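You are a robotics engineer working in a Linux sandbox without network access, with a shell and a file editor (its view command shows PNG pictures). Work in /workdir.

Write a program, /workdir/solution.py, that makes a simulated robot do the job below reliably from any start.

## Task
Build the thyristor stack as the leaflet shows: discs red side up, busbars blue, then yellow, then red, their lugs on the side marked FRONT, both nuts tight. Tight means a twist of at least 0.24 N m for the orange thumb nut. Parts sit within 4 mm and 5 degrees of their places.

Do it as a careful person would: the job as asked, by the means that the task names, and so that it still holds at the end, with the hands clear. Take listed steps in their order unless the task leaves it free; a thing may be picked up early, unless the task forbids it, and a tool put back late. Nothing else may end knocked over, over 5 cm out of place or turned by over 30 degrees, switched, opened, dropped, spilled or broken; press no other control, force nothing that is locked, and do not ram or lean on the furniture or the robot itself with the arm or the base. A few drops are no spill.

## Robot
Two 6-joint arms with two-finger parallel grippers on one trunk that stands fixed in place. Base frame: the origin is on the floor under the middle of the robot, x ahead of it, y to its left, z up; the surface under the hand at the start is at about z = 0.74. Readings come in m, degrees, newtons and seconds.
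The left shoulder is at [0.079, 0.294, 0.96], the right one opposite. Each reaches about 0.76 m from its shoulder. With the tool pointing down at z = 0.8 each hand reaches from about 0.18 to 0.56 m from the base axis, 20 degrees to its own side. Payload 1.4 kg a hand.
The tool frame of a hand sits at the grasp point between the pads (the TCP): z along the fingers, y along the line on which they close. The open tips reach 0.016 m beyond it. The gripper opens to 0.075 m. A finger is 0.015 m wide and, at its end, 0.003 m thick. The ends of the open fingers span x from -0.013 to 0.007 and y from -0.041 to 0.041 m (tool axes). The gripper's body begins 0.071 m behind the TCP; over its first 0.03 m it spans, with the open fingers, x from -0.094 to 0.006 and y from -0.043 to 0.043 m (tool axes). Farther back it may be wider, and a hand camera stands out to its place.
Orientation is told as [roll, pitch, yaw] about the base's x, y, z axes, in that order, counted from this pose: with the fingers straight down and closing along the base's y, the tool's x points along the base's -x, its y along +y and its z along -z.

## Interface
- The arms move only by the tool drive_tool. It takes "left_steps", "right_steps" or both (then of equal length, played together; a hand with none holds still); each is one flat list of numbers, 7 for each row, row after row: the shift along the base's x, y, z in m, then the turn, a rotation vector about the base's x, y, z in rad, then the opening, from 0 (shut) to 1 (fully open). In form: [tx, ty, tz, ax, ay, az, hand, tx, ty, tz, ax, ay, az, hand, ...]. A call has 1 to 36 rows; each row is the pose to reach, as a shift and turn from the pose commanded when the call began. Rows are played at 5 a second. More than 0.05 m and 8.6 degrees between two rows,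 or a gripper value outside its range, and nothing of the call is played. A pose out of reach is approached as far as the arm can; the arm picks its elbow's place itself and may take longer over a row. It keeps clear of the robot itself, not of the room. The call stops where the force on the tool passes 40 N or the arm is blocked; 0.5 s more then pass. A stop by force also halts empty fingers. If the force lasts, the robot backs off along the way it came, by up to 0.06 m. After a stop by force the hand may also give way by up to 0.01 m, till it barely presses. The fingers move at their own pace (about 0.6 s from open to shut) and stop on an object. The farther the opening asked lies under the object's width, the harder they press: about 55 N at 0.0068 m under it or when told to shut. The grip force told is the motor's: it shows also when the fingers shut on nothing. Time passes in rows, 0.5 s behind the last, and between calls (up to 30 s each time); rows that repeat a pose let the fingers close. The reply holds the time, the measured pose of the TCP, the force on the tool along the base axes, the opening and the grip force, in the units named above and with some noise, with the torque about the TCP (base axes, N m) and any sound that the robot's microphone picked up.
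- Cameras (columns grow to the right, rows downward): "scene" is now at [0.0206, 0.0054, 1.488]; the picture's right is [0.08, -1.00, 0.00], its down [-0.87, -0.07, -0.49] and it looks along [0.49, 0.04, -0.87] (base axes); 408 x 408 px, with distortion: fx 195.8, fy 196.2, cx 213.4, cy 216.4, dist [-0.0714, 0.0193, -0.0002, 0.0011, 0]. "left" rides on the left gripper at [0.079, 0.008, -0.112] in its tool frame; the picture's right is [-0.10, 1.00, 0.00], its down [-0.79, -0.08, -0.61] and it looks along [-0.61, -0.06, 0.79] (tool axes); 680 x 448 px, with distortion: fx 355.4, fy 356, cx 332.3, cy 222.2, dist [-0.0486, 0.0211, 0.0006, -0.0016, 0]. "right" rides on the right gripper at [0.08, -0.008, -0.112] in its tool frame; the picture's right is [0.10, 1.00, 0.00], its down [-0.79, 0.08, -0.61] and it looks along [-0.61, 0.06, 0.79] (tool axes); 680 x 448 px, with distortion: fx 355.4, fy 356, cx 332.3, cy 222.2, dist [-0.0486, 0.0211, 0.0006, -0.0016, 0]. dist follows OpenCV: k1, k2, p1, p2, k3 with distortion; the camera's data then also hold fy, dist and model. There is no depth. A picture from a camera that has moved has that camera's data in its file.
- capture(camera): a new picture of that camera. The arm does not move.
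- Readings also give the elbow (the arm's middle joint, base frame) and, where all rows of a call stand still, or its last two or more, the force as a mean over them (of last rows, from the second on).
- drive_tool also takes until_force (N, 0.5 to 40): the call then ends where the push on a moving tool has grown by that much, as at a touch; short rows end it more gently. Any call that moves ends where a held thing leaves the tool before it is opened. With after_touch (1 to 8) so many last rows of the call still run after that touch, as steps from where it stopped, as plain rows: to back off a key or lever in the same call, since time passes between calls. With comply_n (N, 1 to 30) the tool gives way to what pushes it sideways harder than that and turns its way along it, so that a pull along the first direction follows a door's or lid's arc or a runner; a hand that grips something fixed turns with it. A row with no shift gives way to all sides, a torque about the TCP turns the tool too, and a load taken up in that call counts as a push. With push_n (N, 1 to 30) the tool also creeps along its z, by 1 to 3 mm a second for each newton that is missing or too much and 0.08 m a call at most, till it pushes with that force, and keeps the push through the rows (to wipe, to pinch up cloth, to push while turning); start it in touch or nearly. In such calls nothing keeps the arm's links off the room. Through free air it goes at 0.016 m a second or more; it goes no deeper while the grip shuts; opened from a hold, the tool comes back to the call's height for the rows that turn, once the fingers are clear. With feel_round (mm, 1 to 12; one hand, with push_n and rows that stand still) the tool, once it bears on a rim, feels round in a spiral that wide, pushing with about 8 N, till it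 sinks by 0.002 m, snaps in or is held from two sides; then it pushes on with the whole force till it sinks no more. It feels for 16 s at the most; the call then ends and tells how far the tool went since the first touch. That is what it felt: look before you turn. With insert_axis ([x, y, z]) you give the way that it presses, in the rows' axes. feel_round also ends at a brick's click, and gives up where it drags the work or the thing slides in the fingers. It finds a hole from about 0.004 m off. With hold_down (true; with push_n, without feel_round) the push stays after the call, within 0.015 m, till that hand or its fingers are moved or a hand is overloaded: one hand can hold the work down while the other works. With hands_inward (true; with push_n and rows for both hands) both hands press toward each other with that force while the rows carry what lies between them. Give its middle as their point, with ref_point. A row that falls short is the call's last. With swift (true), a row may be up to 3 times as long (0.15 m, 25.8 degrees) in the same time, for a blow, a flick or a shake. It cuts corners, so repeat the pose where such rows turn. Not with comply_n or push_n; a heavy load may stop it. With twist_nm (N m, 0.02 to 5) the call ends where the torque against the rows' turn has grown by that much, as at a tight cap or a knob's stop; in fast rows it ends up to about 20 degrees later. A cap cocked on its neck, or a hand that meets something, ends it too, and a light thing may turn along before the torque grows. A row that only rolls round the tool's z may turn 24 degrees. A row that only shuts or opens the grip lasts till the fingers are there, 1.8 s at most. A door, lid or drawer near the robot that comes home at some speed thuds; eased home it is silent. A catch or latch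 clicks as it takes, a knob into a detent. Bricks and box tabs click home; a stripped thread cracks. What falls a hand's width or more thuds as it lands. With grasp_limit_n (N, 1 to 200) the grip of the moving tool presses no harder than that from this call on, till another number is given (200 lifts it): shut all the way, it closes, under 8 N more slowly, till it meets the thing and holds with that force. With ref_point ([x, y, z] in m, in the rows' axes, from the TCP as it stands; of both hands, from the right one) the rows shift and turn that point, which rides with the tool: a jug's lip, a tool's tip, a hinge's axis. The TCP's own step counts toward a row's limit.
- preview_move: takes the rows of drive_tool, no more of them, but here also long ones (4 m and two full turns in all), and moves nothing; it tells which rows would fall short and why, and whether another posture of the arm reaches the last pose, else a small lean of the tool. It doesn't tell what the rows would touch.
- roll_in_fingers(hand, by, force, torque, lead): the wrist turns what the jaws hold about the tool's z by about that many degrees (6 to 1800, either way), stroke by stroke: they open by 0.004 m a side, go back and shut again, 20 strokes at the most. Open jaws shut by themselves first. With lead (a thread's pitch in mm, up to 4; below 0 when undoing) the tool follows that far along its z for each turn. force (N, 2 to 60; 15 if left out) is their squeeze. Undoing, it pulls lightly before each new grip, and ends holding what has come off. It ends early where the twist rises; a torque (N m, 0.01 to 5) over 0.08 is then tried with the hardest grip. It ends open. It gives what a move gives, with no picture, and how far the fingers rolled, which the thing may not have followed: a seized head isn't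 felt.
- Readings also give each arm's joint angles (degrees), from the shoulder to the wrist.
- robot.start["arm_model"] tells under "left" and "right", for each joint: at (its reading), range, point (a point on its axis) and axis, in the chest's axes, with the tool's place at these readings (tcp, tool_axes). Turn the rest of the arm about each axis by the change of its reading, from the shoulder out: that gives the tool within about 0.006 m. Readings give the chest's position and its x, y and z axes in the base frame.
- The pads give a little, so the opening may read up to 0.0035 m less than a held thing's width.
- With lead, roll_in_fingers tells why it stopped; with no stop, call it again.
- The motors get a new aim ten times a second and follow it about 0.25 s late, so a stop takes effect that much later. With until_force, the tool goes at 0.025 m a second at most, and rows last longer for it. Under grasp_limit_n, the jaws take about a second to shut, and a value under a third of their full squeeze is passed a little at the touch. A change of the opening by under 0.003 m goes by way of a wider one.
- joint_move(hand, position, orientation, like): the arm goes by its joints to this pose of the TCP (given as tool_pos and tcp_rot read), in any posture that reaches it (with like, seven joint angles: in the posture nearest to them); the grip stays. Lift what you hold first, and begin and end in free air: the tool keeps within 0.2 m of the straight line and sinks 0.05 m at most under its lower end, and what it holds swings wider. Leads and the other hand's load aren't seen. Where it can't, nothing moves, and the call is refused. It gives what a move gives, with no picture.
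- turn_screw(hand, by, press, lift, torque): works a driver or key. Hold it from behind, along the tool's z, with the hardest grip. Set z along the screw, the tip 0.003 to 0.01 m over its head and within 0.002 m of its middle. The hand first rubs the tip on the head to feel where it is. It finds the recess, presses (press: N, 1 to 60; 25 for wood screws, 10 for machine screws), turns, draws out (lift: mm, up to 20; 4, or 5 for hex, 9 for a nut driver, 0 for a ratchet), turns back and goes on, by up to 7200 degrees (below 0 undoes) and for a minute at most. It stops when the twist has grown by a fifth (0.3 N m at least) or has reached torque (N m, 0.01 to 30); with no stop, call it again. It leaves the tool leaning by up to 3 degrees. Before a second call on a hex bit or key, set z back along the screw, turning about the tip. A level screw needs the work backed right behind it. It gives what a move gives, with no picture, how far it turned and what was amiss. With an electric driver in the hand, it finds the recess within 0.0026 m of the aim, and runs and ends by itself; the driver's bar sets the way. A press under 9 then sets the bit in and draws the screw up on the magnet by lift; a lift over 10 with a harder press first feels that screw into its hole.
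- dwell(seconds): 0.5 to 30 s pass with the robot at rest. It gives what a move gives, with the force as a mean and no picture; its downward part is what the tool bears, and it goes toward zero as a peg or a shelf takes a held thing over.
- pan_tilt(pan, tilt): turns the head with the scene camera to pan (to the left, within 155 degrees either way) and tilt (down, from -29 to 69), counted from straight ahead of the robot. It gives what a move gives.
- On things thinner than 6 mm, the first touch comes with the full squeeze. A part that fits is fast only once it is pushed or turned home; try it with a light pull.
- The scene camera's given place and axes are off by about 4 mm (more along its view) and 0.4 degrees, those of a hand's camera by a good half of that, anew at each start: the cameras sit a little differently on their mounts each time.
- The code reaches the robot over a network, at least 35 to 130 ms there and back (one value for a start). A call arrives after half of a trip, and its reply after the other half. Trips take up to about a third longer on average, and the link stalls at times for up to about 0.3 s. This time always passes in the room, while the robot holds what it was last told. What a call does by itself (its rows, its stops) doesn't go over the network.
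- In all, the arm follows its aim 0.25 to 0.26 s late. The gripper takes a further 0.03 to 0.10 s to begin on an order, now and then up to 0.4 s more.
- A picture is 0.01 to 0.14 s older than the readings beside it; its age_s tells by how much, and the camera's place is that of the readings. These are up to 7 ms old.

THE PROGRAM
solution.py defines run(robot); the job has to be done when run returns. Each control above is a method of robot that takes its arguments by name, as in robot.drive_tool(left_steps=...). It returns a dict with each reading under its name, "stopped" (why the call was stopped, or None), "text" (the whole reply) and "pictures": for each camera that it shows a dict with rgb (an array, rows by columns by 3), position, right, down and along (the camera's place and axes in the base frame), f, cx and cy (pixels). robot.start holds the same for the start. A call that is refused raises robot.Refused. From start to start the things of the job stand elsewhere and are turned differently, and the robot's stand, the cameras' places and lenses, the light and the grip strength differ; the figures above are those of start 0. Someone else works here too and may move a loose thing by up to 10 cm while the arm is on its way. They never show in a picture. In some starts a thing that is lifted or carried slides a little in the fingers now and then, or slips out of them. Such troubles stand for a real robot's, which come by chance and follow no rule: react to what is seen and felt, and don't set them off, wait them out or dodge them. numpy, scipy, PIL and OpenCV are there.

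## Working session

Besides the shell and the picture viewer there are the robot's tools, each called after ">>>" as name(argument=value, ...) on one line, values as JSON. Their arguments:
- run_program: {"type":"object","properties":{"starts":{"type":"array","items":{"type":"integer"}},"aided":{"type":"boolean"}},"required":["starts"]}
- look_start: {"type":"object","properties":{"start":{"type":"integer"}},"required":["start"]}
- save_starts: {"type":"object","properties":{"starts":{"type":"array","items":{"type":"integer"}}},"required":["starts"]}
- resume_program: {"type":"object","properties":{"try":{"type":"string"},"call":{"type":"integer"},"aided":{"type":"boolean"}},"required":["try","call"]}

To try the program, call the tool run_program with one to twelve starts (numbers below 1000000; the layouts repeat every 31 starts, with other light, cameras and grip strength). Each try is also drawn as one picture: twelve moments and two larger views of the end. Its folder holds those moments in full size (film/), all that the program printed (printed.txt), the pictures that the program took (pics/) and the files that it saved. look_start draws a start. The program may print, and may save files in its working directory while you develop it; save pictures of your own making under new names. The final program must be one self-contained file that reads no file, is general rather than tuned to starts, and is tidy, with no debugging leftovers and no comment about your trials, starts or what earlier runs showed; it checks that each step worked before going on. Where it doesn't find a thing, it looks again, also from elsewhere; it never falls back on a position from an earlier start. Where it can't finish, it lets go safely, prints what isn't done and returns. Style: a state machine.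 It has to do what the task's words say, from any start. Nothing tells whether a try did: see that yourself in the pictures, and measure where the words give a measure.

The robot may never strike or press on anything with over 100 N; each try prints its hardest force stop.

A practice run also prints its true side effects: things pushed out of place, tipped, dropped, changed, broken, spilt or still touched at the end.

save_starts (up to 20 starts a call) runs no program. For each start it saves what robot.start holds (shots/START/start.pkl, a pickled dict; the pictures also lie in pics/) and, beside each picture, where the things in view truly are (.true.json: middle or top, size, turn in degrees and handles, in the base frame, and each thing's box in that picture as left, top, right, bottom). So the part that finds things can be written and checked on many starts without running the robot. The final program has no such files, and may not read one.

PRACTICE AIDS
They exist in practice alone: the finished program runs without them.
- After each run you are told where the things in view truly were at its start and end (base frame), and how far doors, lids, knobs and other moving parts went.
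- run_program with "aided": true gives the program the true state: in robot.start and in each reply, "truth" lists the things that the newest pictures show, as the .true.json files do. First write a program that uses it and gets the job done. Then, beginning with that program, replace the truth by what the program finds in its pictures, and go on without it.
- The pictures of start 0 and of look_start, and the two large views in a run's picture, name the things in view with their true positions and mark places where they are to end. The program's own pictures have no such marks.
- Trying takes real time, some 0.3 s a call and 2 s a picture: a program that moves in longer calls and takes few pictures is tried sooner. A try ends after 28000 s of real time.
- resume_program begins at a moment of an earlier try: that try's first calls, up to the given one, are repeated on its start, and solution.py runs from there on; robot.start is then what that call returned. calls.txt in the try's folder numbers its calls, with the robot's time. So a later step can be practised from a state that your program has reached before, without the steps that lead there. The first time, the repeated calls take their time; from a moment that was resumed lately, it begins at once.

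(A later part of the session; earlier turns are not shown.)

```bash
cd /workdir; for s in 10 11 12 13; do echo == $s; grep -E "TROUBLE|STOP|!!|FETCH|HAUL|LOST|wiggle" runs/022_start$s/log.txt | cut -c1-190; done
```

```text
== 10
#18 FETCH 54s insulator right cost 7.5 lean -20 at [ 0. -0.  7.] w42 from [ 163. -229.]/47 to STACK tilt 0 z 16
#43  wiggle 2.5 [ 0.71 -0.74  3.91  0.19 -0.21 -0.1 ] -> [ 1.39 -0.1   4.74  0.08 -0.6   0.05]
#44  wiggle 4.0 [ 1.39 -0.1   4.74  0.08 -0.6   0.05] -> [ 1.58 -0.31  4.66 -0.1  -0.74 -0.1 ]
#49 FETCH 135s blue busbar left cost 4.1 lean 0 at [-22. -48.   6.] w18 from [ 172. -125.]/-0 to [ -67. -179.]/7
#65 FETCH 169s blue busbar left cost 1.5 lean 48 at [-22. -48.   9.] w18 from [ -66. -179.]/8 to STACK tilt 0 z 34
#93 FETCH 225s cooling block right cost 7.4 lean 52 at [48. -0. 10.] w56 from [-190. -179.]/6 to STACK tilt 0 z 37
#137 FETCH 311s disc left cost 8.3 lean 66 at [-0.  0.  8.] w50 from [  63. -193.]/46 to STACK tilt 3 z 60
#165 FETCH 365s yellow busbar right cost 4.4 lean 0 at [  0. -48.   6.] w18 from [173. -47.]/155 to [  41. -166.]/-1
#183 FETCH 398s yellow busbar left cost 1.3 lean 40 at [  0. -48.   9.] w18 from [  41. -168.]/-2 to STACK tilt 0 z 79
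#210 FETCH 451s cooling block right cost 7.0 lean 40 at [42.  0. 10.] w56 from [-163.  -89.]/2 to STACK tilt 0 z 82
#242 FETCH 518s disc right cost 4.0 lean 20 at [-0.  0.  7.] w50 from [ -40. -124.]/45 to STACK tilt 1 z 104
#270 FETCH 574s red busbar right cost 4.7 lean 20 at [ 22. -48.   8.] w18 from [198.  88.]/-90 to [  -5. -176.]/-1
#287 FETCH 613s red busbar left cost 1.1 lean 28 at [ 22. -48.   8.] w18 from [  -6. -177.]/-0 to STACK tilt 0 z 124
#317 HAUL 676s cooling block left cost 14.0 from [-149.    3.]/-6 to [-125.  -99.]/-80 joints [-24.27  52.42  77.16 -16.34 -18.08   9.57]
#329 FETCH 702s cooling block right cost 5.4 lean 48 at [42. -0. 10.] w56 from [-143. -105.]/-51 to STACK tilt 0 z 127
#365 FETCH 772s insulator right cost 2.9 lean 40 at [-0. -0.  8.] w42 from [  50. -107.]/48 to STACK tilt 1 z 149
#391 FETCH 832s clamp bar right cost 5.7 lean 48 at [35.  0.  7.] w30 from [-174.  107.]/-10 to STACK tilt 0 z 167
#421 FETCH 893s thumb nut right cost 6.0 lean 44 at [ 0. -0. 11.] w31 from [76. 99.]/41 to STACK tilt 0 z 188
#546 FETCH 1385s thumb nut right cost 6.0 lean 40 at [ 0.  0. 11.] w31 from [-77. 110.]/49 to STACK tilt 0 z 188
#676   STOP stopped in row 20 (right hand): the torque grew by the amount asked; the commanded pose is now the measured one
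#680   STOP stopped in row 4 (right hand): the torque grew by the amount asked; the commanded pose is now the measured one
#704   STOP stopped in row 12 (right hand): the torque grew by the amount asked; the commanded pose is now the measured one
#713   STOP stopped in row 13 (right hand): the torque grew by the amount asked; the commanded pose is now the measured one
#718   STOP stopped in row 26 (right hand): the torque grew by the amount asked; the commanded pose is now the measured one
#722   STOP stopped in row 3 (right hand): the torque grew by the amount asked; the commanded pose is now the measured one
#734   STOP stopped in row 13 (right hand): the torque grew by the amount asked; the commanded pose is now the measured one
#738   STOP stopped in row 11 (right hand): the torque grew by the amount asked; the commanded pose is now the measured one
#750   STOP stopped in row 4 (right hand): the torque grew by the amount asked; the commanded pose is now the measured one
== 11
#16 FETCH 52s insulator right cost 12.9 lean 0 at [0. 0. 6.] w42 from [ 60. -79.]/44 to [ 128. -215.]/-11
#34 FETCH 94s insulator left cost 10.5 lean 61 at [ 0.  0. 12.] w42 from [ 130. -214.]/-10 to STACK tilt 0 z 19
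#63 FETCH 155s blue busbar left cost 1.6 lean 44 at [-22. -48.   9.] w18 from [ 181. -122.]/-6 to STACK tilt 0 z 34
#89  wiggle 2.5 [-0.65 -0.34  4.89  0.49  0.13  0.06] -> [-1.84  0.67  4.02  0.39  0.27  0.2 ]
#96 FETCH 222s cooling block right cost 7.4 lean 52 at [48.  0. 10.] w56 from [-172.  -90.]/-0 to STACK tilt 0 z 37
#127 FETCH 288s disc left cost 6.4 lean 69 at [ 0. -0.  8.] w50 from [ -43. -197.]/48 to STACK tilt 4 z 60
#161 FETCH 353s yellow busbar left cost 1.8 lean 48 at [  0. -48.   9.] w18 from [190. -21.]/-4 to STACK tilt 0 z 79
#188  wiggle 2.5 [ 0.45 -0.2   4.42  0.51  0.   -0.13] -> [ 0.11 -0.14  1.51  0.11 -0.15  0.13]
#190  wiggle 2.5 [ 1.67  1.77  5.35  0.37 -0.13 -0.07] -> [-1.25  1.05  3.83  0.48 -0.19 -0.03]
#200 FETCH 421s cooling block right cost 6.1 lean 52 at [34. -0. 10.] w56 from [-193. -170.]/6 to STACK tilt 0 z 82
#234 FETCH 488s disc right cost 4.1 lean 66 at [0. 0. 8.] w50 from [  38. -179.]/45 to STACK tilt 1 z 104
#277 FETCH 573s red busbar right cost 4.0 lean 10 at [ 22. -48.   7.] w18 from [120.  84.]/78 to [ 51. -86.]/5
#295 FETCH 609s red busbar left cost 1.2 lean 35 at [ 22. -48.   8.] w18 from [ 48. -88.]/8 to STACK tilt 0 z 124
#328 HAUL 672s cooling block left cost 14.8 from [-183.   -9.]/-11 to [-160. -115.]/-82 joints [-18.81  55.63  72.72 -15.86  -6.12   1.5 ]
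#340 FETCH 700s cooling block left cost 9.3 lean 35 at [0. 0. 9.] w56 from [-180. -123.]/-57 to [ -33. -156.]/1
#357 FETCH 733s cooling block right cost 3.5 lean 35 at [0. 0. 9.] w56 from [ -34. -155.]/1 to STACK tilt 0 z 127
#363 FETCH 745s cooling block right cost 4.5 lean 44 at [42. -0. 10.] w56 from [ -86. -167.]/2 to STACK tilt 0 z 127
#393 FETCH 809s insulator right cost 3.5 lean 48 at [0. 0. 8.] w42 from [-74. -94.]/41 to STACK tilt 1 z 149
#417 HAUL 867s clamp bar left cost 19.7 from [-185.   75.]/6 to [-165.  -19.]/-78 joints [-24.46  82.08  19.21  12.61  -0.65  10.05]
#431 FETCH 902s clamp bar left cost 9.9 lean 40 at [-0.  0.  7.] w30 from [-189.  -32.]/-49 to [ -40. -140.]/2
#449 FETCH 935s clamp bar right cost 3.3 lean 35 at [0. 0. 7.] w30 from [ -39. -138.]/2 to STACK tilt 0 z 167
#460   STOP stopped in row 9 (right hand): the held thing left the tool; the commanded pose is now the measured one
#460 TROUBLE the clamp bar slipped out
#464 FETCH 968s clamp bar right cost 12.4 lean 52 at [50. -0.  7.] w30 from [-40. -91.]/-8 to STACK tilt 0 z 167
#492  wiggle 2.5 [-3.54  3.1   8.01  0.7   1.12 -0.39] -> [-4.97  0.03  8.38  0.52  1.43  0.33]
#493  wiggle 4.0 [-4.97  0.03  8.38  0.52  1.43  0.33] -> [ 0.59 -0.37  0.41  0.2  -0.05  0.13]
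#499 FETCH 1064s thumb nut right cost 7.0 lean 48 at [ 0. -0. 11.] w31 from [ 46. 126.]/47 to STACK tilt 0 z 188
#615 FETCH 1502s thumb nut right cost 6.0 lean 44 at [-0. -0. 11.] w31 from [-29. 141.]/46 to STACK tilt 0 z 188
#638  wiggle 2.5 [ 1.18  0.37  5.35  0.58 -0.36 -0.03] -> [ 0.81 -0.02  1.96  0.12  0.07  0.04]
#755   STOP stopped in row 14 (right hand): the torque grew by the amount asked; the commanded pose is now the measured one
#760   STOP stopped in row 9 (right hand): the torque grew by the amount asked; the commanded pose is now the measured one
#791   STOP stopped in row 13 (left hand): the torque grew by the amount asked; the commanded pose is now the measured one
#795   STOP stopped in row 20 (left hand): the torque grew by the amount asked; the commanded pose is now the measured one
#799   STOP stopped in row 23 (left hand): the torque grew by the amount asked; the commanded pose is now the measured one
#803   STOP stopped in row 22 (left hand): the torque grew by the amount asked; the commanded pose is now the measured one
#807   STOP stopped in row 4 (left hand): the torque grew by the amount asked; the commanded pose is now the measured one
#811   STOP stopped in row 20 (left hand): the torque grew by the amount asked; the commanded pose is now the measured one
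#815   STOP stopped in row 3 (left hand): the torque grew by the amount asked; the commanded pose is now the measured one
#831   STOP stopped in row 5 (right hand): the torque grew by the amount asked; the commanded pose is now the measured one
== 12
#16 FETCH 49s insulator left cost 13.0 lean 20 at [-0. -0.  7.] w42 from [  56. -111.]/42 to [ -63. -136.]/34
#30 FETCH 79s insulator left cost 10.4 lean 61 at [ 0.  0. 12.] w42 from [ -60. -134.]/34 to STACK tilt 0 z 18
#53  look r 0.84 seen 6 innov 0.2 insu!0.18/55/6  LOST insulator
#63  look r 0.22>0.77 seen 6 innov 1.2 insu!0.46/41/17 | insu 0.83/29/1 true-est [ 2.29  4.02 -0.19] tilt 0 LOST insulator
#63 TROUBLE the insulator is not seen clearly
#77 FETCH 181s blue busbar right cost 4.8 lean 28 at [-22. -48.  12.] w4 from [ 177. -154.]/47 to [ 17. -73.]/1
#95 FETCH 216s blue busbar left cost 2.1 lean 48 at [-22. -48.   9.] w18 from [ 16. -72.]/1 to STACK tilt 0 z 34
#104 TROUBLE the blue busbar slipped out
#105   STOP stopped in row 2 (left hand): the held thing left the tool; the commanded pose is now the measured one
#108 FETCH 241s blue busbar left cost 3.4 lean 52 at [-22. -48.   9.] w18 from [ 16. -88.]/2 to STACK tilt 0 z 34
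#144 FETCH 311s cooling block right cost 7.8 lean 52 at [48. -0. 10.] w56 from [-185. -101.]/7 to STACK tilt 0 z 37
#178 FETCH 373s disc left cost 6.0 lean 66 at [0. 0. 8.] w50 from [  28. -197.]/45 to STACK tilt 1 z 59
#212 FETCH 420s yellow busbar left cost 1.7 lean 44 at [ -0. -48.   9.] w18 from [181. -38.]/-3 to STACK tilt 0 z 79
#244 FETCH 480s cooling block right cost 5.2 lean 48 at [48.  0. 10.] w56 from [-166. -192.]/-11 to STACK tilt 0 z 82
#274 FETCH 546s disc right cost 4.1 lean 63 at [-0.  0.  8.] w50 from [ -65. -210.]/48 to STACK tilt 1 z 104
#310 FETCH 617s red busbar right cost 2.6 lean 40 at [ 22. -48.  13.] w4 from [188.  61.]/-3 to STACK tilt 0 z 124
#346 HAUL 682s cooling block left cost 15.0 from [-147.   -4.]/8 to [-153. -104.]/-92 joints [-17.48  59.92  57.51  -2.73   1.66  -1.36]
#361 FETCH 715s cooling block left cost 8.7 lean 0 at [ 0. -0.  7.] w56 from [-131. -114.]/56 to [ -20. -174.]/-1
#380 FETCH 751s cooling block right cost 3.0 lean 40 at [ 0.  0. 10.] w56 from [ -21. -172.]/-1 to STACK tilt 0 z 127
#410  wiggle 2.5 [-1.11 -0.13  3.62  0.13  0.24 -0.  ] -> [-1.22 -0.38  0.17  0.11  0.14 -0.1 ]
#417 FETCH 838s insulator right cost 2.7 lean 35 at [-0.  0.  8.] w42 from [  60. -124.]/39 to STACK tilt 1 z 149
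#440  wiggle 2.5 [-0.7   0.79  4.16  0.35  0.25 -0.05] -> [-0.69 -0.05  3.15  0.29  0.31  0.  ]
#445 HAUL 918s clamp bar left cost 20.7 from [-139.   89.]/-0 to [-119.  -10.]/-80 joints [-19.99  83.84  16.48  13.14 -24.67 -21.92]
#471 FETCH 965s clamp bar right cost 9.0 lean 52 at [50. -0.  7.] w30 from [-138.  -16.]/-49 to STACK tilt 0 z 167
#501 FETCH 1035s thumb nut right cost 7.9 lean 48 at [ 0.  0. 11.] w31 from [39. 99.]/42 to STACK tilt 0 z 188
#524  wiggle 2.5 [ 0.41  0.93  6.28  0.26  0.18 -0.13] -> [-0.07  0.07  2.68 -0.02  0.05 -0.16]
#623 FETCH 1506s thumb nut right cost 6.2 lean 44 at [ 0. -0. 11.] w31 from [-25.  98.]/47 to STACK tilt 0 z 188
#646  wiggle 2.5 [ 0.42 -0.05  5.39  0.42  0.08 -0.04] -> [ 0.72 -0.07  2.78  0.09  0.07 -0.21]
#763   STOP stopped in row 6 (right hand): the torque grew by the amount asked; the commanded pose is now the measured one
#767   STOP stopped in row 9 (right hand): the torque grew by the amount asked; the commanded pose is now the measured one
#790   STOP stopped in row 14 (left hand): the torque grew by the amount asked; the commanded pose is now the measured one
#801   STOP stopped in row 4 (left hand): the torque grew by the amount asked; the commanded pose is now the measured one
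#810   STOP stopped in row 3 (left hand): the torque grew by the amount asked; the commanded pose is now the measured one
#819   STOP stopped in row 4 (left hand): the torque grew by the amount asked; the commanded pose is now the measured one
#827   STOP stopped in row 3 (left hand): the torque grew by the amount asked; the commanded pose is now the measured one
#836   STOP stopped in row 3 (left hand): the torque grew by the amount asked; the commanded pose is now the measured one
#845   STOP stopped in row 2 (left hand): the torque grew by the amount asked; the commanded pose is now the measured one
#850   STOP stopped in row 9 (left hand): the torque grew by the amount asked; the commanded pose is now the measured one
#868   STOP stopped in row 15 (right hand): the torque grew by the amount asked; the commanded pose is now the measured one
#872   STOP stopped in row 13 (right hand): the torque grew by the amount asked; the commanded pose is now the measured one
#876   STOP stopped in row 13 (right hand): the torque grew by the amount asked; the commanded pose is now the measured one
#880   STOP stopped in row 3 (right hand): the torque grew by the amount asked; the commanded pose is now the measured one
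#884   STOP stopped in row 24 (right hand): the torque grew by the amount asked; the commanded pose is now the measured one
#888   STOP stopped in row 14 (right hand): the torque grew by the amount asked; the commanded pose is now the measured one
#893   STOP stopped in row 14 (right hand): the torque grew by the amount asked; the commanded pose is now the measured one
#897   STOP stopped in row 3 (right hand): the torque grew by the amount asked; the commanded pose is now the measured one
#901   STOP stopped in row 13 (right hand): the torque grew by the amount asked; the commanded pose is now the measured one
#905   STOP stopped in row 18 (right hand): the torque grew by the amount asked; the commanded pose is now the measured one
#909   STOP stopped in row 13 (right hand): the torque grew by the amount asked; the commanded pose is now the measured one
#913   STOP stopped in row 3 (right hand): the torque grew by the amount asked; the commanded pose is now the measured one
#917   STOP stopped in row 13 (right hand): the torque grew by the amount asked; the commanded pose is now the measured one
#921   STOP stopped in row 17 (right hand): the torque grew by the amount asked; the commanded pose is now the measured one
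#925   STOP stopped in row 15 (right hand): the torque grew by the amount asked; the commanded pose is now the measured one
#930   STOP stopped in row 3 (right hand): the torque grew by the amount asked; the commanded pose is now the measured one
#934   STOP stopped in row 3 (right hand): the torque grew by the amount asked; the commanded pose is now the measured one
#949   STOP stopped in row 3 (left hand): the torque grew by the amount asked; the commanded pose is now the measured one
== 13
#16 FETCH 51s insulator left cost 10.0 lean 61 at [ 0.  0. 12.] w42 from [ 158. -212.]/49 to STACK tilt 0 z 19
#41  wiggle 2.5 [ 2.44 -0.58  3.4  -0.11 -0.58 -0.08] -> [ 0.63 -1.05  1.03 -0.06  0.02 -0.14]
#46 FETCH 120s blue busbar left cost 1.8 lean 44 at [-22. -48.   9.] w18 from [198. -91.]/-1 to STACK tilt 0 z 34
#74 FETCH 175s cooling block left cost 8.6 lean 10 at [ 0. -0.  8.] w56 from [-102. -102.]/16 to [ 169. -172.]/-140
#102 FETCH 232s cooling block right cost 5.5 lean 56 at [-48.  -0.  10.] w56 from [ 169. -171.]/-140 to STACK tilt 0 z 37
#127  wiggle 2.5 [ 1.26  0.87 12.54  0.03 -0.91  0.28] -> [ 0.65 -0.05  1.86  0.14 -0.13 -0.13]
#133 FETCH 314s disc left cost 5.5 lean 69 at [-0.  0.  8.] w50 from [ -58. -200.]/43 to STACK tilt 4 z 60
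#169 FETCH 373s yellow busbar left cost 1.7 lean 44 at [ -0. -48.   9.] w18 from [199.  10.]/-0 to STACK tilt 0 z 79
#196 FETCH 415s cooling block right cost 6.0 lean 44 at [48. -0. 10.] w56 from [-171. -191.]/-4 to STACK tilt 0 z 82
#220  wiggle 2.5 [-0.63 -0.44  4.75  0.02  0.44  0.31] -> [-0.12 -1.07  2.46  0.08  0.24  0.43]
#222  wiggle 2.5 [-0.19 -0.09  4.47  0.    0.13  0.2 ] -> [-0.03 -0.2   2.47  0.07  0.13  0.23]
#228 FETCH 494s disc right cost 4.2 lean 63 at [-0.  0.  8.] w50 from [  48. -163.]/48 to STACK tilt 1 z 104
#268 FETCH 578s red busbar right cost 2.7 lean 35 at [ 22. -48.  12.] w4 from [201. 109.]/-1 to STACK tilt 0 z 124
#300 HAUL 634s cooling block left cost 14.5 from [-173.   -4.]/11 to [-116.  -94.]/-61 joints [-19.07  59.34  65.1  -11.22 -12.58  11.14]
#315 FETCH 662s cooling block right cost 4.8 lean 48 at [12.  0. 10.] w56 from [-130. -103.]/-34 to STACK tilt 0 z 127
#340  wiggle 2.5 [-1.66 -0.34  3.45  0.16  0.22  0.24] -> [-0.92 -0.12  1.54  0.17  0.21  0.04]
#347 FETCH 731s insulator right cost 2.7 lean 35 at [ 0. -0.  8.] w42 from [104. 125.]/44 to STACK tilt 1 z 149
#376 HAUL 790s clamp bar right cost 21.0 from [-147.  132.]/1 to [-89. 123.]/-8 joints [20.89 83.25 16.91 13.03  3.49  3.54]
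#399 FETCH 826s clamp bar right cost 4.8 lean 48 at [20. -0.  7.] w30 from [-88. 118.]/-2 to STACK tilt 0 z 167
#427 FETCH 877s thumb nut right cost 7.3 lean 48 at [ 0. -0. 11.] w31 from [ 14. 126.]/43 to STACK tilt 0 z 188
#551 FETCH 1382s thumb nut left cost 8.2 lean 52 at [ 0.  0. 11.] w31 from [-128.   80.]/43 to STACK tilt 0 z 188
#587  wiggle 2.5 [ 1.58 -0.41  6.9   0.04 -1.07 -0.01] -> [ 1.92  0.62  5.84  0.44 -0.94  0.07]
#588  wiggle 4.0 [ 1.92  0.62  5.84  0.44 -0.94  0.07] -> [ 1.51  1.43  2.07  0.63 -0.28 -0.42]
#704   STOP stopped in row 7 (right hand): the torque grew by the amount asked; the commanded pose is now the measured one
#708   STOP stopped in row 9 (right hand): the torque grew by the amount asked; the commanded pose is now the measured one
#743   STOP stopped in row 36 (left hand): the torque grew by the amount asked; the commanded pose is now the measured one
#747   STOP stopped in row 3 (left hand): the torque grew by the amount asked; the commanded pose is now the measured one
#759   STOP stopped in row 5 (right hand): the torque grew by the amount asked; the commanded pose is now the measured one
```

View /workdir/runs/022_start12/film.png

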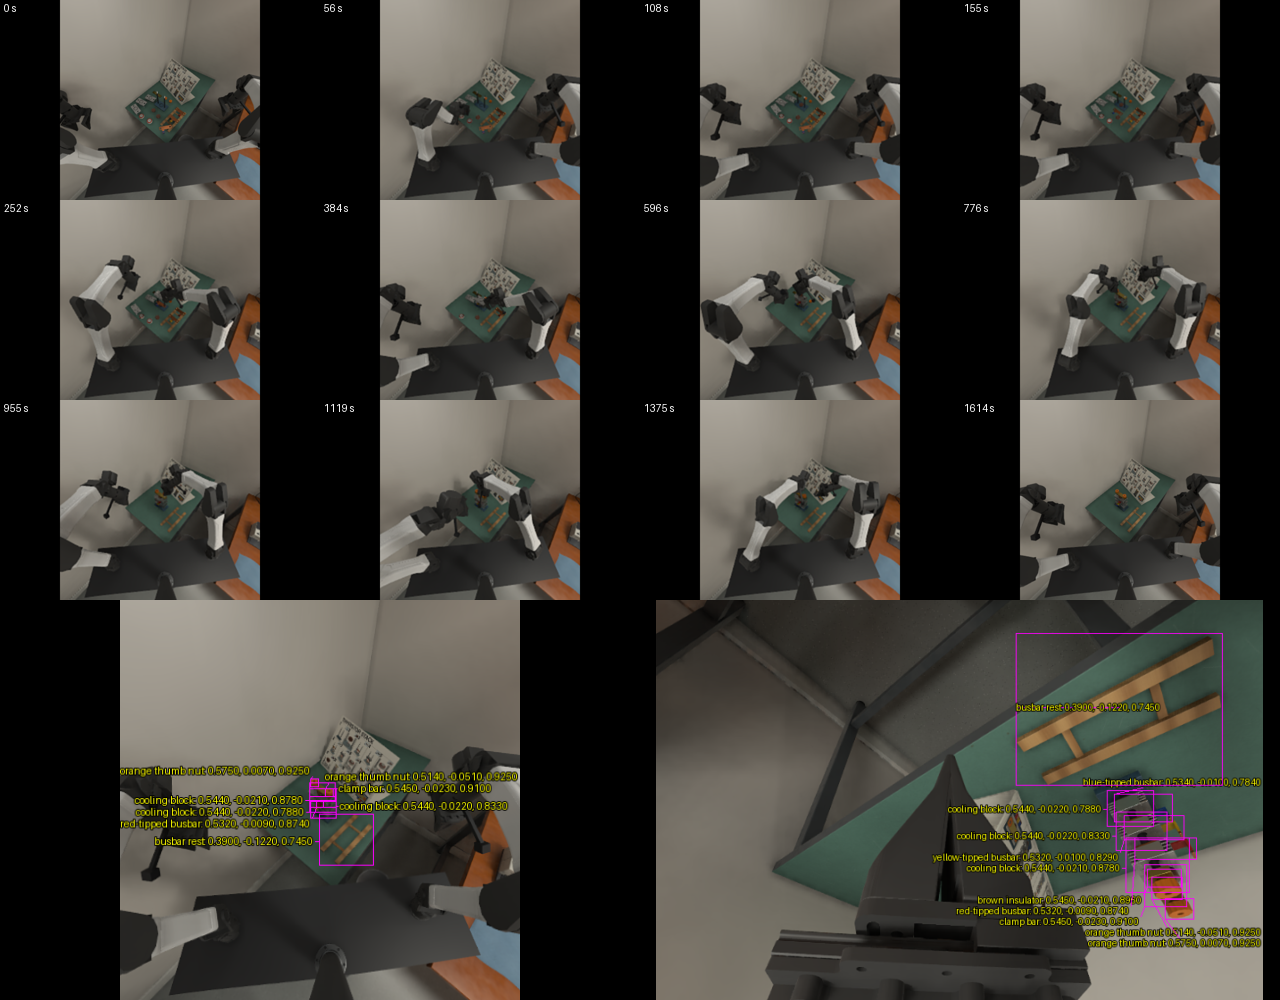

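```bash
cd /workdir; sed -n '/^#7[4-9][0-9]/,$p' runs/022_start12/log.txt | grep -v "  STOP" | cut -c1-230
```

```text
#743  twist 10 z 176.9 gap -0.3 None lag [ 0.08 -0.35 -1.72  0.4   0.76  0.57] F [-7.5, -4.0, 0.0] T [-0.15, 0.09, 0.04] op 31.3/12N
#744  look l 0.77 seen 6 innov 0.3  | thum 0.75/12/1 true-est [ 2.64  1.62 -1.09] tilt 0 z 0.916 yaw -139.0
#744 RUN_DOWN 2000s 
#748  twist 10 z 176.6 gap -0.6 None lag [-0.65  0.09 -3.06  0.52  1.02  0.69] F [-5.3, -3.4, -0.8] T [0.07, 0.11, 0.1] op 31.3/12N
#752  twist 10 z 176.6 gap -0.6 None lag [-0.47 -1.01 -1.14  0.26  0.7   0.82] F [-4.8, -3.3, -0.1] T [-0.09, -0.04, 0.06] op 30.7/11N
#756  twist 10 z 176.6 gap -0.6 None lag [-1.06  0.11 -2.31  0.2   0.96  0.82] F [-4.8, -2.7, 0.6] T [-0.07, 0.02, 0.08] op 30.7/11N
#757  look l 0.74 seen 6 innov 0.1  | thum 0.62/13/1 true-est [ 2.51  1.99 -1.65] tilt 0 z 0.915 yaw -66.0
#757 TIGHTEN 2076s 
#761  twist 35 z 176.6 gap -0.6 None lag [-0.45 -0.88 -1.51 -0.12  0.14  1.38] F [0.2, 0.8, 0.3] T [-0.12, -0.28, 0.08] op 30.4/32N
#761 RUN_DOWN 2119s 
#765  twist 10 z 176.6 gap -0.6 33.9 lag [0. 0. 0. 0. 0. 0.] F [-0.4, -1.2, 0.2] T [0.14, 0.08, 0.02] op 30.7/12N
#765 TIGHTEN 2135s 
#769  twist 35 z 176.6 gap -0.6 3.0 lag [0. 0. 0. 0. 0. 0.] F [0.0, -0.3, 0.7] T [0.11, 0.21, -0.03] op 30.2/32N
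#769 LEAVE_NUT 2152s 
#771  look r 0.72 seen 5 innov 1.0  | thum 0.88/40/3 true-est [ 0.99  0.74 -2.65] tilt 0 z 0.915 yaw -121.0
#772  look l 0.74 seen 6 innov 0.0  | thum 0.88/40/11 true-est [ 1.24  0.94 -1.84] tilt 0 z 0.915 yaw -121.0
#772 CHOOSE 2157s 
#772 REACH_NUT 2157s 
#775  look r 0.73 seen 8 innov 1.3  | thum 0.90/31/4 true-est [ 1.81  2.58 -0.99] tilt 0 z 0.917 yaw -37.0
#778  look l 0.70 seen 3 innov 1.6  | thum 0.85/40/20 true-est [ 2.28  3.05 -1.15] tilt 0 z 0.917 yaw -37.0
#779 RUN_DOWN 2171s 
#784  twist 10 z 177.7 gap 0.6 None lag [ 3.26  2.48  5.61 -0.19 -0.56  0.67] F [-8.9, 2.8, -0.5] T [-0.01, -0.03, 0.14] op 30.7/8N
#788  twist 10 z 177.3 gap 0.3 None lag [ 5.42  0.06  7.85 -0.35 -1.17  0.93] F [-5.9, 0.2, -2.6] T [-0.08, -0.02, 0.18] op 30.7/9N
#792  twist 10 z 177.0 gap -0.1 90.8 lag [0. 0. 0. 0. 0. 0.] F [5.5, -1.1, 2.2] T [0.06, 0.04, -0.07] op 30.7/11N
#792 TIGHTEN 2251s 
#798  twist 35 z 176.9 gap -0.1 None lag [-0.49  0.77 -2.45  0.62  0.    1.55] F [2.0, -1.3, 0.8] T [0.07, 0.02, 0.15] op 30.2/32N
#798 RUN_DOWN 2296s 
#803  twist 10 z 176.9 gap -0.2 17.5 lag [0. 0. 0. 0. 0. 0.] F [-2.3, 2.9, -1.5] T [0.03, -0.02, -0.08] op 31.0/10N
#803 TIGHTEN 2309s 
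#808  twist 35 z 176.8 gap -0.3 None lag [ 2.14  1.49  1.32 -0.25 -0.84  1.5 ] F [0.4, -1.4, 1.6] T [0.01, 0.06, 0.23] op 31.0/32N
#808 RUN_DOWN 2356s 
#812  twist 10 z 176.7 gap -0.4 16.9 lag [0. 0. 0. 0. 0. 0.] F [-0.8, 2.5, -0.8] T [0.1, -0.08, -0.04] op 30.7/10N
#812 TIGHTEN 2368s 
#817  twist 35 z 176.6 gap -0.5 None lag [ 1.58  1.24  1.48 -0.16 -0.47  1.81] F [0.8, -0.2, 2.0] T [-0.17, -0.01, 0.24] op 31.0/31N
#817 RUN_DOWN 2414s 
#821  twist 10 z 176.5 gap -0.5 17.7 lag [0. 0. 0. 0. 0. 0.] F [-2.3, 0.6, -1.0] T [0.09, -0.07, 0.0] op 31.3/10N
#821 TIGHTEN 2426s 
#825  twist 35 z 176.5 gap -0.6 None lag [ 2.14  1.64  2.05 -0.21 -0.36  1.84] F [1.9, -0.2, -0.6] T [-0.04, -0.02, 0.17] op 30.7/32N
#825 RUN_DOWN 2465s 
#829  twist 10 z 176.5 gap -0.6 10.9 lag [0. 0. 0. 0. 0. 0.] F [-3.1, 4.1, -0.8] T [0.12, -0.01, -0.04] op 30.7/11N
#829 TIGHTEN 2475s 
#834  twist 35 z 176.5 gap -0.6 None lag [ 0.11  1.7  -0.77 -0.02  0.02  1.71] F [1.7, -0.7, 0.9] T [-0.23, 0.1, 0.22] op 30.2/31N
#834 RUN_DOWN 2525s 
#838  twist 10 z 176.5 gap -0.6 4.4 lag [0. 0. 0. 0. 0. 0.] F [-1.9, 3.6, 0.1] T [0.02, 0.01, -0.09] op 31.3/11N
#838 TIGHTEN 2533s 
#843  twist 35 z 176.5 gap -0.6 None lag [ 1.58  1.84 -0.91 -0.36 -0.42  1.69] F [2.0, -1.3, 2.7] T [-0.23, 0.19, 0.27] op 30.2/33N
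#843 RUN_DOWN 2581s 
#847  twist 10 z 176.5 gap -0.6 1.4 lag [0. 0. 0. 0. 0. 0.] F [-2.9, 2.7, -3.4] T [-0.14, -0.05, 0.0] op 31.0/12N
#847 TIGHTEN 2591s 
#852  twist 35 z 176.5 gap -0.6 4.2 lag [0. 0. 0. 0. 0. 0.] F [-0.6, -0.9, 0.0] T [0.22, 0.01, 0.19] op 30.4/30N
#852 LEAVE_NUT 2610s 
#854  look l 0.73 seen 5 innov 0.7  | thum 0.95/40/5 true-est [ 1.46  3.39 -2.08] tilt 0 z 0.915 yaw -118.0
#855  look r 0.77 seen 9 innov 0.8  | thum 0.97/30/0 true-est [ 2.09  3.19 -1.98] tilt 0 z 0.915 yaw -118.0
#855 CHOOSE 2614s 
#855 REACH_NUT 2614s 
#858  look l 0.56 seen 8 innov 1.3  | thum 0.90/40/10 true-est [ 2.    2.94 -1.7 ] tilt 0 z 0.915 yaw -120.0
#864  look r 0.80 seen 5 innov 0.7  | thum 0.93/40/1 true-est [ 2.29  2.91 -1.75] tilt 0 z 0.915 yaw -120.0
#865 TIGHTEN 2629s 
#870  twist 35 z 176.9 gap -0.2 8.8 lag [0. 0. 0. 0. 0. 0.] F [0.5, 0.0, 0.7] T [0.04, 0.25, 0.09] op 30.2/30N
#874  twist 35 z 176.9 gap -0.2 8.0 lag [0. 0. 0. 0. 0. 0.] F [1.1, -0.4, 1.1] T [-0.07, 0.13, 0.17] op 30.2/31N
#878  twist 35 z 176.8 gap -0.2 7.8 lag [0. 0. 0. 0. 0. 0.] F [2.2, -0.3, 0.4] T [0.0, 0.26, 0.1] op 30.2/32N
#878 RUN_DOWN 2696s 
#882  twist 10 z 176.8 gap -0.3 13.2 lag [0. 0. 0. 0. 0. 0.] F [-1.0, -1.2, 1.0] T [0.09, 0.16, -0.03] op 31.0/10N
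#882 TIGHTEN 2706s 
#886  twist 35 z 176.7 gap -0.3 14.6 lag [0. 0. 0. 0. 0. 0.] F [-1.0, -1.2, 0.3] T [0.15, 0.29, 0.05] op 30.7/32N
#890  twist 35 z 176.7 gap -0.4 8.7 lag [0. 0. 0. 0. 0. 0.] F [0.5, 0.3, -0.4] T [0.01, 0.17, 0.02] op 30.2/29N
#895  twist 35 z 176.7 gap -0.4 9.0 lag [0. 0. 0. 0. 0. 0.] F [-0.1, -0.1, 0.3] T [0.0, 0.28, 0.1] op 30.2/30N
#895 RUN_DOWN 2777s 
#899  twist 10 z 176.6 gap -0.4 14.1 lag [0. 0. 0. 0. 0. 0.] F [-2.0, -0.9, -0.6] T [0.09, 0.12, -0.06] op 31.0/11N
#899 TIGHTEN 2787s 
#903  twist 35 z 176.6 gap -0.5 8.6 lag [0. 0. 0. 0. 0. 0.] F [1.1, 0.7, 0.0] T [0.03, 0.22, 0.11] op 30.2/32N
#907  twist 35 z 176.6 gap -0.5 10.7 lag [0. 0. 0. 0. 0. 0.] F [-3.1, -1.6, -0.2] T [0.11, 0.15, -0.03] op 30.4/30N
#911  twist 35 z 176.5 gap -0.5 8.4 lag [0. 0. 0. 0. 0. 0.] F [1.5, -0.5, -0.6] T [0.04, 0.25, 0.12] op 30.4/30N
#911 RUN_DOWN 2847s 
#915  twist 10 z 176.5 gap -0.6 13.7 lag [0. 0. 0. 0. 0. 0.] F [-2.8, -0.7, 0.2] T [0.11, 0.01, -0.04] op 31.0/9N
#915 TIGHTEN 2857s 
#919  twist 35 z 176.5 gap -0.6 7.9 lag [0. 0. 0. 0. 0. 0.] F [2.1, 0.8, 0.7] T [-0.02, 0.4, 0.18] op 30.2/32N
#923  twist 35 z 176.5 gap -0.6 10.0 lag [0. 0. 0. 0. 0. 0.] F [0.5, -0.7, -0.5] T [0.06, 0.28, 0.04] op 30.2/29N
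#927  twist 35 z 176.5 gap -0.6 9.3 lag [0. 0. 0. 0. 0. 0.] F [-2.7, -0.8, -0.2] T [0.02, -0.17, -0.11] op 30.2/29N
#927 RUN_DOWN 2923s 
#932  twist 10 z 176.5 gap -0.6 14.5 lag [0. 0. 0. 0. 0. 0.] F [-1.3, -1.2, 0.3] T [0.03, 0.1, -0.01] op 31.0/10N
#932 TIGHTEN 2933s 
#936  twist 35 z 176.5 gap -0.6 0.5 lag [0. 0. 0. 0. 0. 0.] F [-2.6, -1.4, -1.6] T [0.03, -0.04, -0.06] op 30.7/33N
#936 LEAVE_NUT 2941s 
#938  look r 0.70 seen 7 innov 1.1  | thum 0.90/40/1 true-est [ 2.51  1.48 -1.84] tilt 0 z 0.915 yaw -123.0
#939  look l 0.76 seen 10 innov 0.4  | thum 0.95/40/1 true-est [ 2.61  1.63 -1.8 ] tilt 0 z 0.915 yaw -123.0
#939 CHOOSE 2945s 
#939 REACH_NUT 2945s 
#942  look r 0.79 seen 5 innov 0.3  | thum 0.71/28/1 true-est [ 2.5   3.19 -2.06] tilt 0 z 0.915 yaw -119.0
#945  look l 0.73 seen 2 innov 1.0 thum!0.56/25/2 | thum 0.95/40/2 true-est [ 2.24  3.06 -1.94] tilt 0 z 0.915 yaw -119.0
#946 TIGHTEN 2956s 
#951  twist 35 z 176.8 gap -0.2 0.3 lag [0. 0. 0. 0. 0. 0.] F [0.2, 0.0, 1.2] T [0.19, 0.08, 0.09] op 30.2/32N
#951 LEAVE_NUT 2964s 
#955  look l 0.71 seen 5 innov 1.2  | thum 0.95/40/2 true-est [ 1.89  3.39 -2.23] tilt 0 z 0.915 yaw -119.0
#956  look r 0.82 seen 5 innov 0.1  | thum 0.91/33/1 true-est [ 2.03  3.38 -2.13] tilt 0 z 0.915 yaw -119.0
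#956 CHOOSE 2970s 
#956 FINISH 2970s 
```

```bash
cd /workdir; for s in 10 11 13; do echo == $s; sed -n '/STOP.*torque/,$p' runs/022_start$s/log.txt | grep -v "  STOP" | cut -c1-200; done
```

```text
== 10
#678  twist 35 z 176.1 gap -0.6 12.7 lag [0. 0. 0. 0. 0. 0.] F [0.1, 0.3, 0.5] T [-0.04, 0.28, 0.04] op 30.2/32N
#682  twist 35 z 176.1 gap -0.6 0.2 lag [0. 0. 0. 0. 0. 0.] F [1.8, -0.4, 1.2] T [-0.01, 0.43, 0.01] op 30.9/32N
#682 LEAVE_NUT 1952s 
#684  look r 0.65 seen 8 innov 0.8  | thum 0.82/40/1 true-est [-12.52   2.98  -1.5 ] tilt 0 z 0.915 yaw -99.0
#685  look l 0.79 seen 5 innov 0.2  | thum 0.90/40/1 true-est [-12.41   2.99  -1.18] tilt 0 z 0.915 yaw -99.0
#685 CHOOSE 1957s 
#685 REACH_NUT 1957s 
#688  look l 0.77 seen 12 innov 0.3  | thum 0.86/28/1 true-est [-12.41   3.41  -1.18] tilt 0 z 0.916 yaw 94.0
#689  look r 0.77 seen 3 innov 0.5  | thum 0.88/40/1 true-est [-12.38   3.39  -1.24] tilt 0 z 0.916 yaw 94.0
#690 TIGHTEN 1966s 
#694  twist 35 z 176.8 gap 0.3 None lag [-0.61  1.41  0.1  -0.23  0.04  0.7 ] F [1.4, 0.0, 0.4] T [0.14, -0.1, 0.09] op 30.4/31N
#694 RUN_DOWN 1998s 
#698  twist 10 z 176.5 gap 0.0 None lag [ 2.31 -0.6   0.03 -0.1  -0.02  0.47] F [-1.7, -1.6, 0.9] T [-0.17, 0.15, 0.1] op 30.9/12N
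#702  twist 10 z 176.1 gap -0.3 None lag [0.92 1.3  0.57 0.1  0.33 0.73] F [-4.9, -5.7, -1.7] T [0.05, -0.05, 0.23] op 30.7/13N
#706  twist 10 z 175.9 gap -0.6 78.0 lag [0. 0. 0. 0. 0. 0.] F [0.1, 1.2, 0.5] T [0.1, -0.05, -0.01] op 30.7/11N
#706 TIGHTEN 2067s 
#710  twist 35 z 175.9 gap -0.6 None lag [ 1.01  2.22  0.68  0.23 -0.95  1.67] F [-0.2, 0.5, 0.4] T [-0.02, -0.09, 0.11] op 30.9/32N
#710 RUN_DOWN 2109s 
#715  twist 10 z 175.9 gap -0.6 72.9 lag [0. 0. 0. 0. 0. 0.] F [0.5, 0.9, 1.0] T [0.02, 0.01, -0.06] op 30.7/9N
#715 TIGHTEN 2133s 
#720  twist 35 z 175.9 gap -0.6 17.6 lag [0. 0. 0. 0. 0. 0.] F [-0.4, 0.7, -1.3] T [0.05, -0.11, -0.02] op 30.9/32N
#724  twist 35 z 175.9 gap -0.6 0.1 lag [0. 0. 0. 0. 0. 0.] F [0.2, -0.9, 0.1] T [-0.03, 0.31, 0.22] op 30.2/32N
#724 LEAVE_NUT 2182s 
#726  look r 0.78 seen 3 innov 1.0  | thum 0.93/40/3 true-est [-12.11   2.9   -1.4 ] tilt 0 z 0.915 yaw 62.0
#727  look l 0.81 seen 12 innov 0.3  | thum 0.95/40/1 true-est [-11.9    3.4   -1.14] tilt 0 z 0.915 yaw 62.0
#727 CHOOSE 2187s 
#727 REACH_NUT 2187s 
#730  look l 0.76 seen 9 innov 0.8  | thum 0.94/35/0 true-est [-11.9    3.59  -0.92] tilt 0 z 0.915 yaw -99.0
#731  look r 0.70 seen 8 innov 0.7  | thum 0.82/40/8 true-est [-11.97   3.96  -1.37] tilt 0 z 0.915 yaw -99.0
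#732 TIGHTEN 2195s 
#736  twist 35 z 176.3 gap -0.2 6.9 lag [0. 0. 0. 0. 0. 0.] F [0.0, -0.5, 0.8] T [0.05, 0.23, -0.02] op 30.4/28N
#740  twist 35 z 176.2 gap -0.2 5.3 lag [0. 0. 0. 0. 0. 0.] F [1.4, -0.1, -0.6] T [0.02, 0.56, 0.08] op 30.2/30N
#740 LEAVE_NUT 2233s 
#742  look r 0.68 seen 7 innov 1.1  | thum 0.85/40/1 true-est [-12.1    3.51  -1.57] tilt 0 z 0.915 yaw -99.0
#743  look l 0.76 seen 11 innov 0.1  | thum 0.95/40/0 true-est [-12.1    3.66  -1.39] tilt 0 z 0.915 yaw -99.0
#743 CHOOSE 2238s 
#743 REACH_NUT 2238s 
#746  look l 0.80 seen 6 innov 0.4  | thum 0.93/28/0 true-est [-11.93   3.49  -1.49] tilt 0 z 0.915 yaw 62.0
#747  look r 0.75 seen 4 innov 1.0  | thum 0.93/40/0 true-est [-11.94   3.39  -1.54] tilt 0 z 0.915 yaw 62.0
#748 TIGHTEN 2248s 
#752  twist 35 z 176.3 gap -0.1 0.3 lag [0. 0. 0. 0. 0. 0.] F [-1.0, -1.3, -1.5] T [0.3, 0.21, 0.07] op 30.2/31N
#752 LEAVE_NUT 2257s 
#754  look r 0.74 seen 5 innov 0.4  | thum 0.95/40/0 true-est [-11.87   3.27  -1.59] tilt 0 z 0.915 yaw 62.0
#755  look l 0.84 seen 6 innov 0.3  | thum 0.95/40/1 true-est [-11.84   3.3   -1.44] tilt 0 z 0.915 yaw 62.0
#755 CHOOSE 2261s 
#755 FINISH 2261s 
== 11
#757  twist 10 z 175.7 gap -0.6 83.4 lag [0. 0. 0. 0. 0. 0.] F [1.5, 0.5, 1.8] T [0.07, 0.03, -0.02] op 31.3/10N
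#757 TIGHTEN 2135s 
#762  twist 35 z 175.7 gap -0.6 4.3 lag [0. 0. 0. 0. 0. 0.] F [0.4, 0.1, -1.3] T [0.02, 0.41, 0.08] op 30.9/30N
#762 LEAVE_NUT 2149s 
#764  look r 0.54 seen 4 innov 2.1 thum!0.87/31/32 | thum 0.85/40/6 true-est [-2.01 -1.02 -3.3 ] tilt 0 z 0.914 yaw 136.0
#765  look l 0.68 seen 10 innov 0.2  | thum 0.82/40/20 true-est [-1.88 -0.36 -1.87] tilt 0 z 0.914 yaw 136.0
#765 CHOOSE 2154s 
#765 REACH_NUT 2154s 
#768  look r 0.70 seen 5 innov 1.3  | thum 0.68/40/24 true-est [-1.48  0.01 -0.36] tilt 0 z 0.917 yaw -9.0
#769  look l 0.62 seen 2 innov 0.4 thum!0.64/28/10 | thum 0.93/40/4 true-est [-1.42 -0.06 -0.19] tilt 0 z 0.917 yaw -9.0
#770 RUN_DOWN 2164s 
#776  twist 10 z 176.7 gap 0.4 None lag [ 0.08  2.32 -0.77  0.51 -0.41  0.62] F [5.6, -0.6, 0.9] T [-0.06, 0.15, 0.09] op 30.6/8N
#780  twist 10 z 176.3 gap 0.1 None lag [ 0.4   2.7  -0.65  0.61 -0.42  0.71] F [-5.1, 1.9, 0.2] T [-0.06, 0.02, 0.18] op 30.6/11N
#784  twist 10 z 176.0 gap -0.2 None lag [ 1.42  4.   -1.41  0.78 -0.26  0.76] F [-5.7, 1.9, 0.1] T [0.01, 0.03, 0.16] op 30.9/8N
#785  look r 0.83 seen 4 innov 0.3  | thum 0.00/0/inf true-est [-2.09  0.33 -0.18] tilt 0 z 0.916 yaw 88.0
#785 RUN_DOWN 2240s 
#789  twist 10 z 175.7 gap -0.5 None lag [ 0.25  2.21  0.08  0.76 -0.26  0.73] F [-3.2, 0.4, 0.8] T [-0.06, 0.07, 0.16] op 30.6/10N
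#793  twist 10 z 175.6 gap -0.6 79.1 lag [0. 0. 0. 0. 0. 0.] F [-2.8, 1.7, 1.5] T [0.04, -0.07, -0.03] op 31.3/10N
#793 TIGHTEN 2287s 
#797  twist 35 z 175.6 gap -0.6 13.0 lag [0. 0. 0. 0. 0. 0.] F [0.2, -0.5, 0.2] T [0.14, 0.06, 0.03] op 30.3/32N
#801  twist 35 z 175.6 gap -0.6 14.3 lag [0. 0. 0. 0. 0. 0.] F [-0.3, 0.3, -0.7] T [0.2, 0.08, -0.01] op 30.3/30N
#805  twist 35 z 175.6 gap -0.6 14.0 lag [0. 0. 0. 0. 0. 0.] F [-2.2, 2.5, 0.1] T [0.19, -0.16, 0.04] op 30.3/32N
#805 RUN_DOWN 2376s 
#809  twist 10 z 175.6 gap -0.6 22.4 lag [0. 0. 0. 0. 0. 0.] F [-0.6, -0.2, 0.3] T [0.15, -0.06, -0.02] op 31.3/12N
#809 TIGHTEN 2388s 
#813  twist 35 z 175.6 gap -0.6 13.5 lag [0. 0. 0. 0. 0. 0.] F [-1.5, 0.7, -0.6] T [0.27, 0.02, 0.05] op 30.3/31N
#817  twist 35 z 175.6 gap -0.6 0.4 lag [0. 0. 0. 0. 0. 0.] F [-0.3, 0.3, -2.5] T [0.16, 0.06, 0.05] op 30.9/34N
#817 LEAVE_NUT 2419s 
#821  look l 0.75 seen 3 innov 0.7  | thum 0.93/40/6 true-est [-1.79 -0.15 -0.92] tilt 0 z 0.915 yaw -72.0
#822  look r 0.83 seen 5 innov 0.2  | thum 0.93/40/4 true-est [-1.54 -0.11 -1.5 ] tilt 0 z 0.915 yaw -72.0
#822 CHOOSE 2425s 
#822 REACH_NUT 2425s 
#825  look l 0.82 seen 7 innov 0.6  | thum 0.86/35/2 true-est [-1.28 -0.33 -1.77] tilt 0 z 0.914 yaw 137.0
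#826  look r 0.79 seen 6 innov 0.9  | thum 0.90/40/1 true-est [-1.4  -0.14 -1.81] tilt 0 z 0.914 yaw 137.0
#827 TIGHTEN 2433s 
#833  twist 35 z 175.9 gap -0.3 1.8 lag [0. 0. 0. 0. 0. 0.] F [-0.5, 0.7, -0.1] T [0.02, 0.37, 0.08] op 30.9/33N
#833 LEAVE_NUT 2445s 
#835  look r 0.79 seen 5 innov 1.3  | thum 0.95/40/0 true-est [-1.44 -0.35 -1.97] tilt 0 z 0.914 yaw 136.0
#836  look l 0.80 seen 7 innov 0.2  | thum 0.88/40/2 true-est [-1.32 -0.37 -1.82] tilt 0 z 0.914 yaw 136.0
#836 CHOOSE 2448s 
#836 FINISH 2448s 
== 13
#706  twist 10 z 175.5 gap -0.6 36.2 lag [0. 0. 0. 0. 0. 0.] F [-3.1, -1.5, -2.3] T [0.02, -0.04, -0.06] op 31.2/10N
#706 TIGHTEN 2074s 
#710  twist 35 z 175.5 gap -0.6 4.8 lag [0. 0. 0. 0. 0. 0.] F [-0.9, -0.2, 0.3] T [0.09, 0.14, 0.07] op 30.4/31N
#710 LEAVE_NUT 2090s 
#712  look r 0.69 seen 5 innov 0.6  | thum 0.75/40/7 true-est [-1.39  2.49 -1.29] tilt 0 z 0.915 yaw 179.0
#713  look l 0.74 seen 5 innov 0.3  | thum 0.93/40/8 true-est [-1.09  2.56 -0.63] tilt 0 z 0.915 yaw 179.0
#713 CHOOSE 2094s 
#713 REACH_NUT 2094s 
#716  look r 0.64 seen 4 innov 0.3 insu!0.51/37/2 | thum 0.75/32/3 true-est [-1.05  4.17 -0.69] tilt 0 z 0.916 yaw 176.0
#722  look l 0.63 seen 3 innov 1.7  | thum 0.93/40/20 true-est [-0.56  4.64 -0.69] tilt 0 z 0.916 yaw 176.0
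#723 TIGHTEN 2108s 
#727  twist 35 z 176.5 gap 0.5 None lag [ 0.42  1.16 -0.02  0.02 -0.32  0.83] F [1.1, -1.0, 1.1] T [-0.31, -0.09, -0.02] op 30.6/32N
#727 RUN_DOWN 2143s 
#732  twist 10 z 176.2 gap 0.1 None lag [ 0.23  1.02 -0.15  0.54  0.24  0.47] F [-8.7, 2.7, -0.5] T [0.02, -0.02, 0.19] op 30.7/11N
#736  twist 10 z 175.8 gap -0.2 None lag [ 0.47  2.07 -1.91  1.    0.6   0.49] F [-6.4, 2.4, -0.4] T [0.0, -0.03, 0.06] op 31.1/13N
#740  twist 10 z 175.5 gap -0.5 None lag [ 0.32  2.96 -1.32  0.6   0.49  1.16] F [-0.4, 0.5, 0.2] T [0.07, 0.12, 0.16] op 31.5/13N
#741  look r 0.70 seen 4 innov 0.7  | thum 0.00/0/inf true-est [-0.66  4.11 -0.6 ] tilt 0 z 0.915 yaw -135.0
#741 TIGHTEN 2216s 
#745  twist 35 z 175.4 gap -0.6 26.1 lag [0. 0. 0. 0. 0. 0.] F [2.5, -0.6, 1.0] T [0.23, 0.16, 0.01] op 30.2/31N
#749  twist 35 z 175.4 gap -0.6 -0.1 lag [0. 0. 0. 0. 0. 0.] F [-0.1, 0.0, -1.1] T [0.3, 0.1, 0.11] op 30.6/32N
#749 LEAVE_NUT 2270s 
#751  look l 0.68 seen 4 innov 0.3 insu!0.52/27/2 | thum 0.95/40/9 true-est [-0.68  4.   -1.06] tilt 0 z 0.915 yaw -144.0
#752  look r 0.72 seen 4 innov 0.2 insu!0.44/39/1 | thum 0.81/32/1 true-est [-0.77  3.95 -1.28] tilt 0 z 0.915 yaw -144.0
#752 CHOOSE 2275s 
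#752 REACH_NUT 2275s 
#755  look l 0.74 seen 11 innov 1.0  | thum 0.88/32/2 true-est [-0.56  3.9  -0.86] tilt 0 z 0.915 yaw 179.0
#756  look r 0.70 seen 5 innov 0.4 insu!0.60/20/1 | thum 0.82/40/1 true-est [-0.42  4.1  -0.75] tilt 0 z 0.915 yaw 179.0
#757 TIGHTEN 2285s 
#761  twist 35 z 175.8 gap -0.3 1.0 lag [0. 0. 0. 0. 0. 0.] F [0.9, 0.2, -0.6] T [0.02, 0.32, 0.05] op 30.3/33N
#761 LEAVE_NUT 2299s 
#763  look r 0.67 seen 7 innov 0.8  | thum 0.95/40/0 true-est [-0.39  3.98 -0.71] tilt 0 z 0.915 yaw 179.0
#764  look l 0.72 seen 9 innov 0.1 insu!0.36/36/7 | thum 0.90/40/1 true-est [-0.42  3.97 -1.02] tilt 0 z 0.915 yaw 179.0
#764 CHOOSE 2304s 
#764 FINISH 2304s 
```

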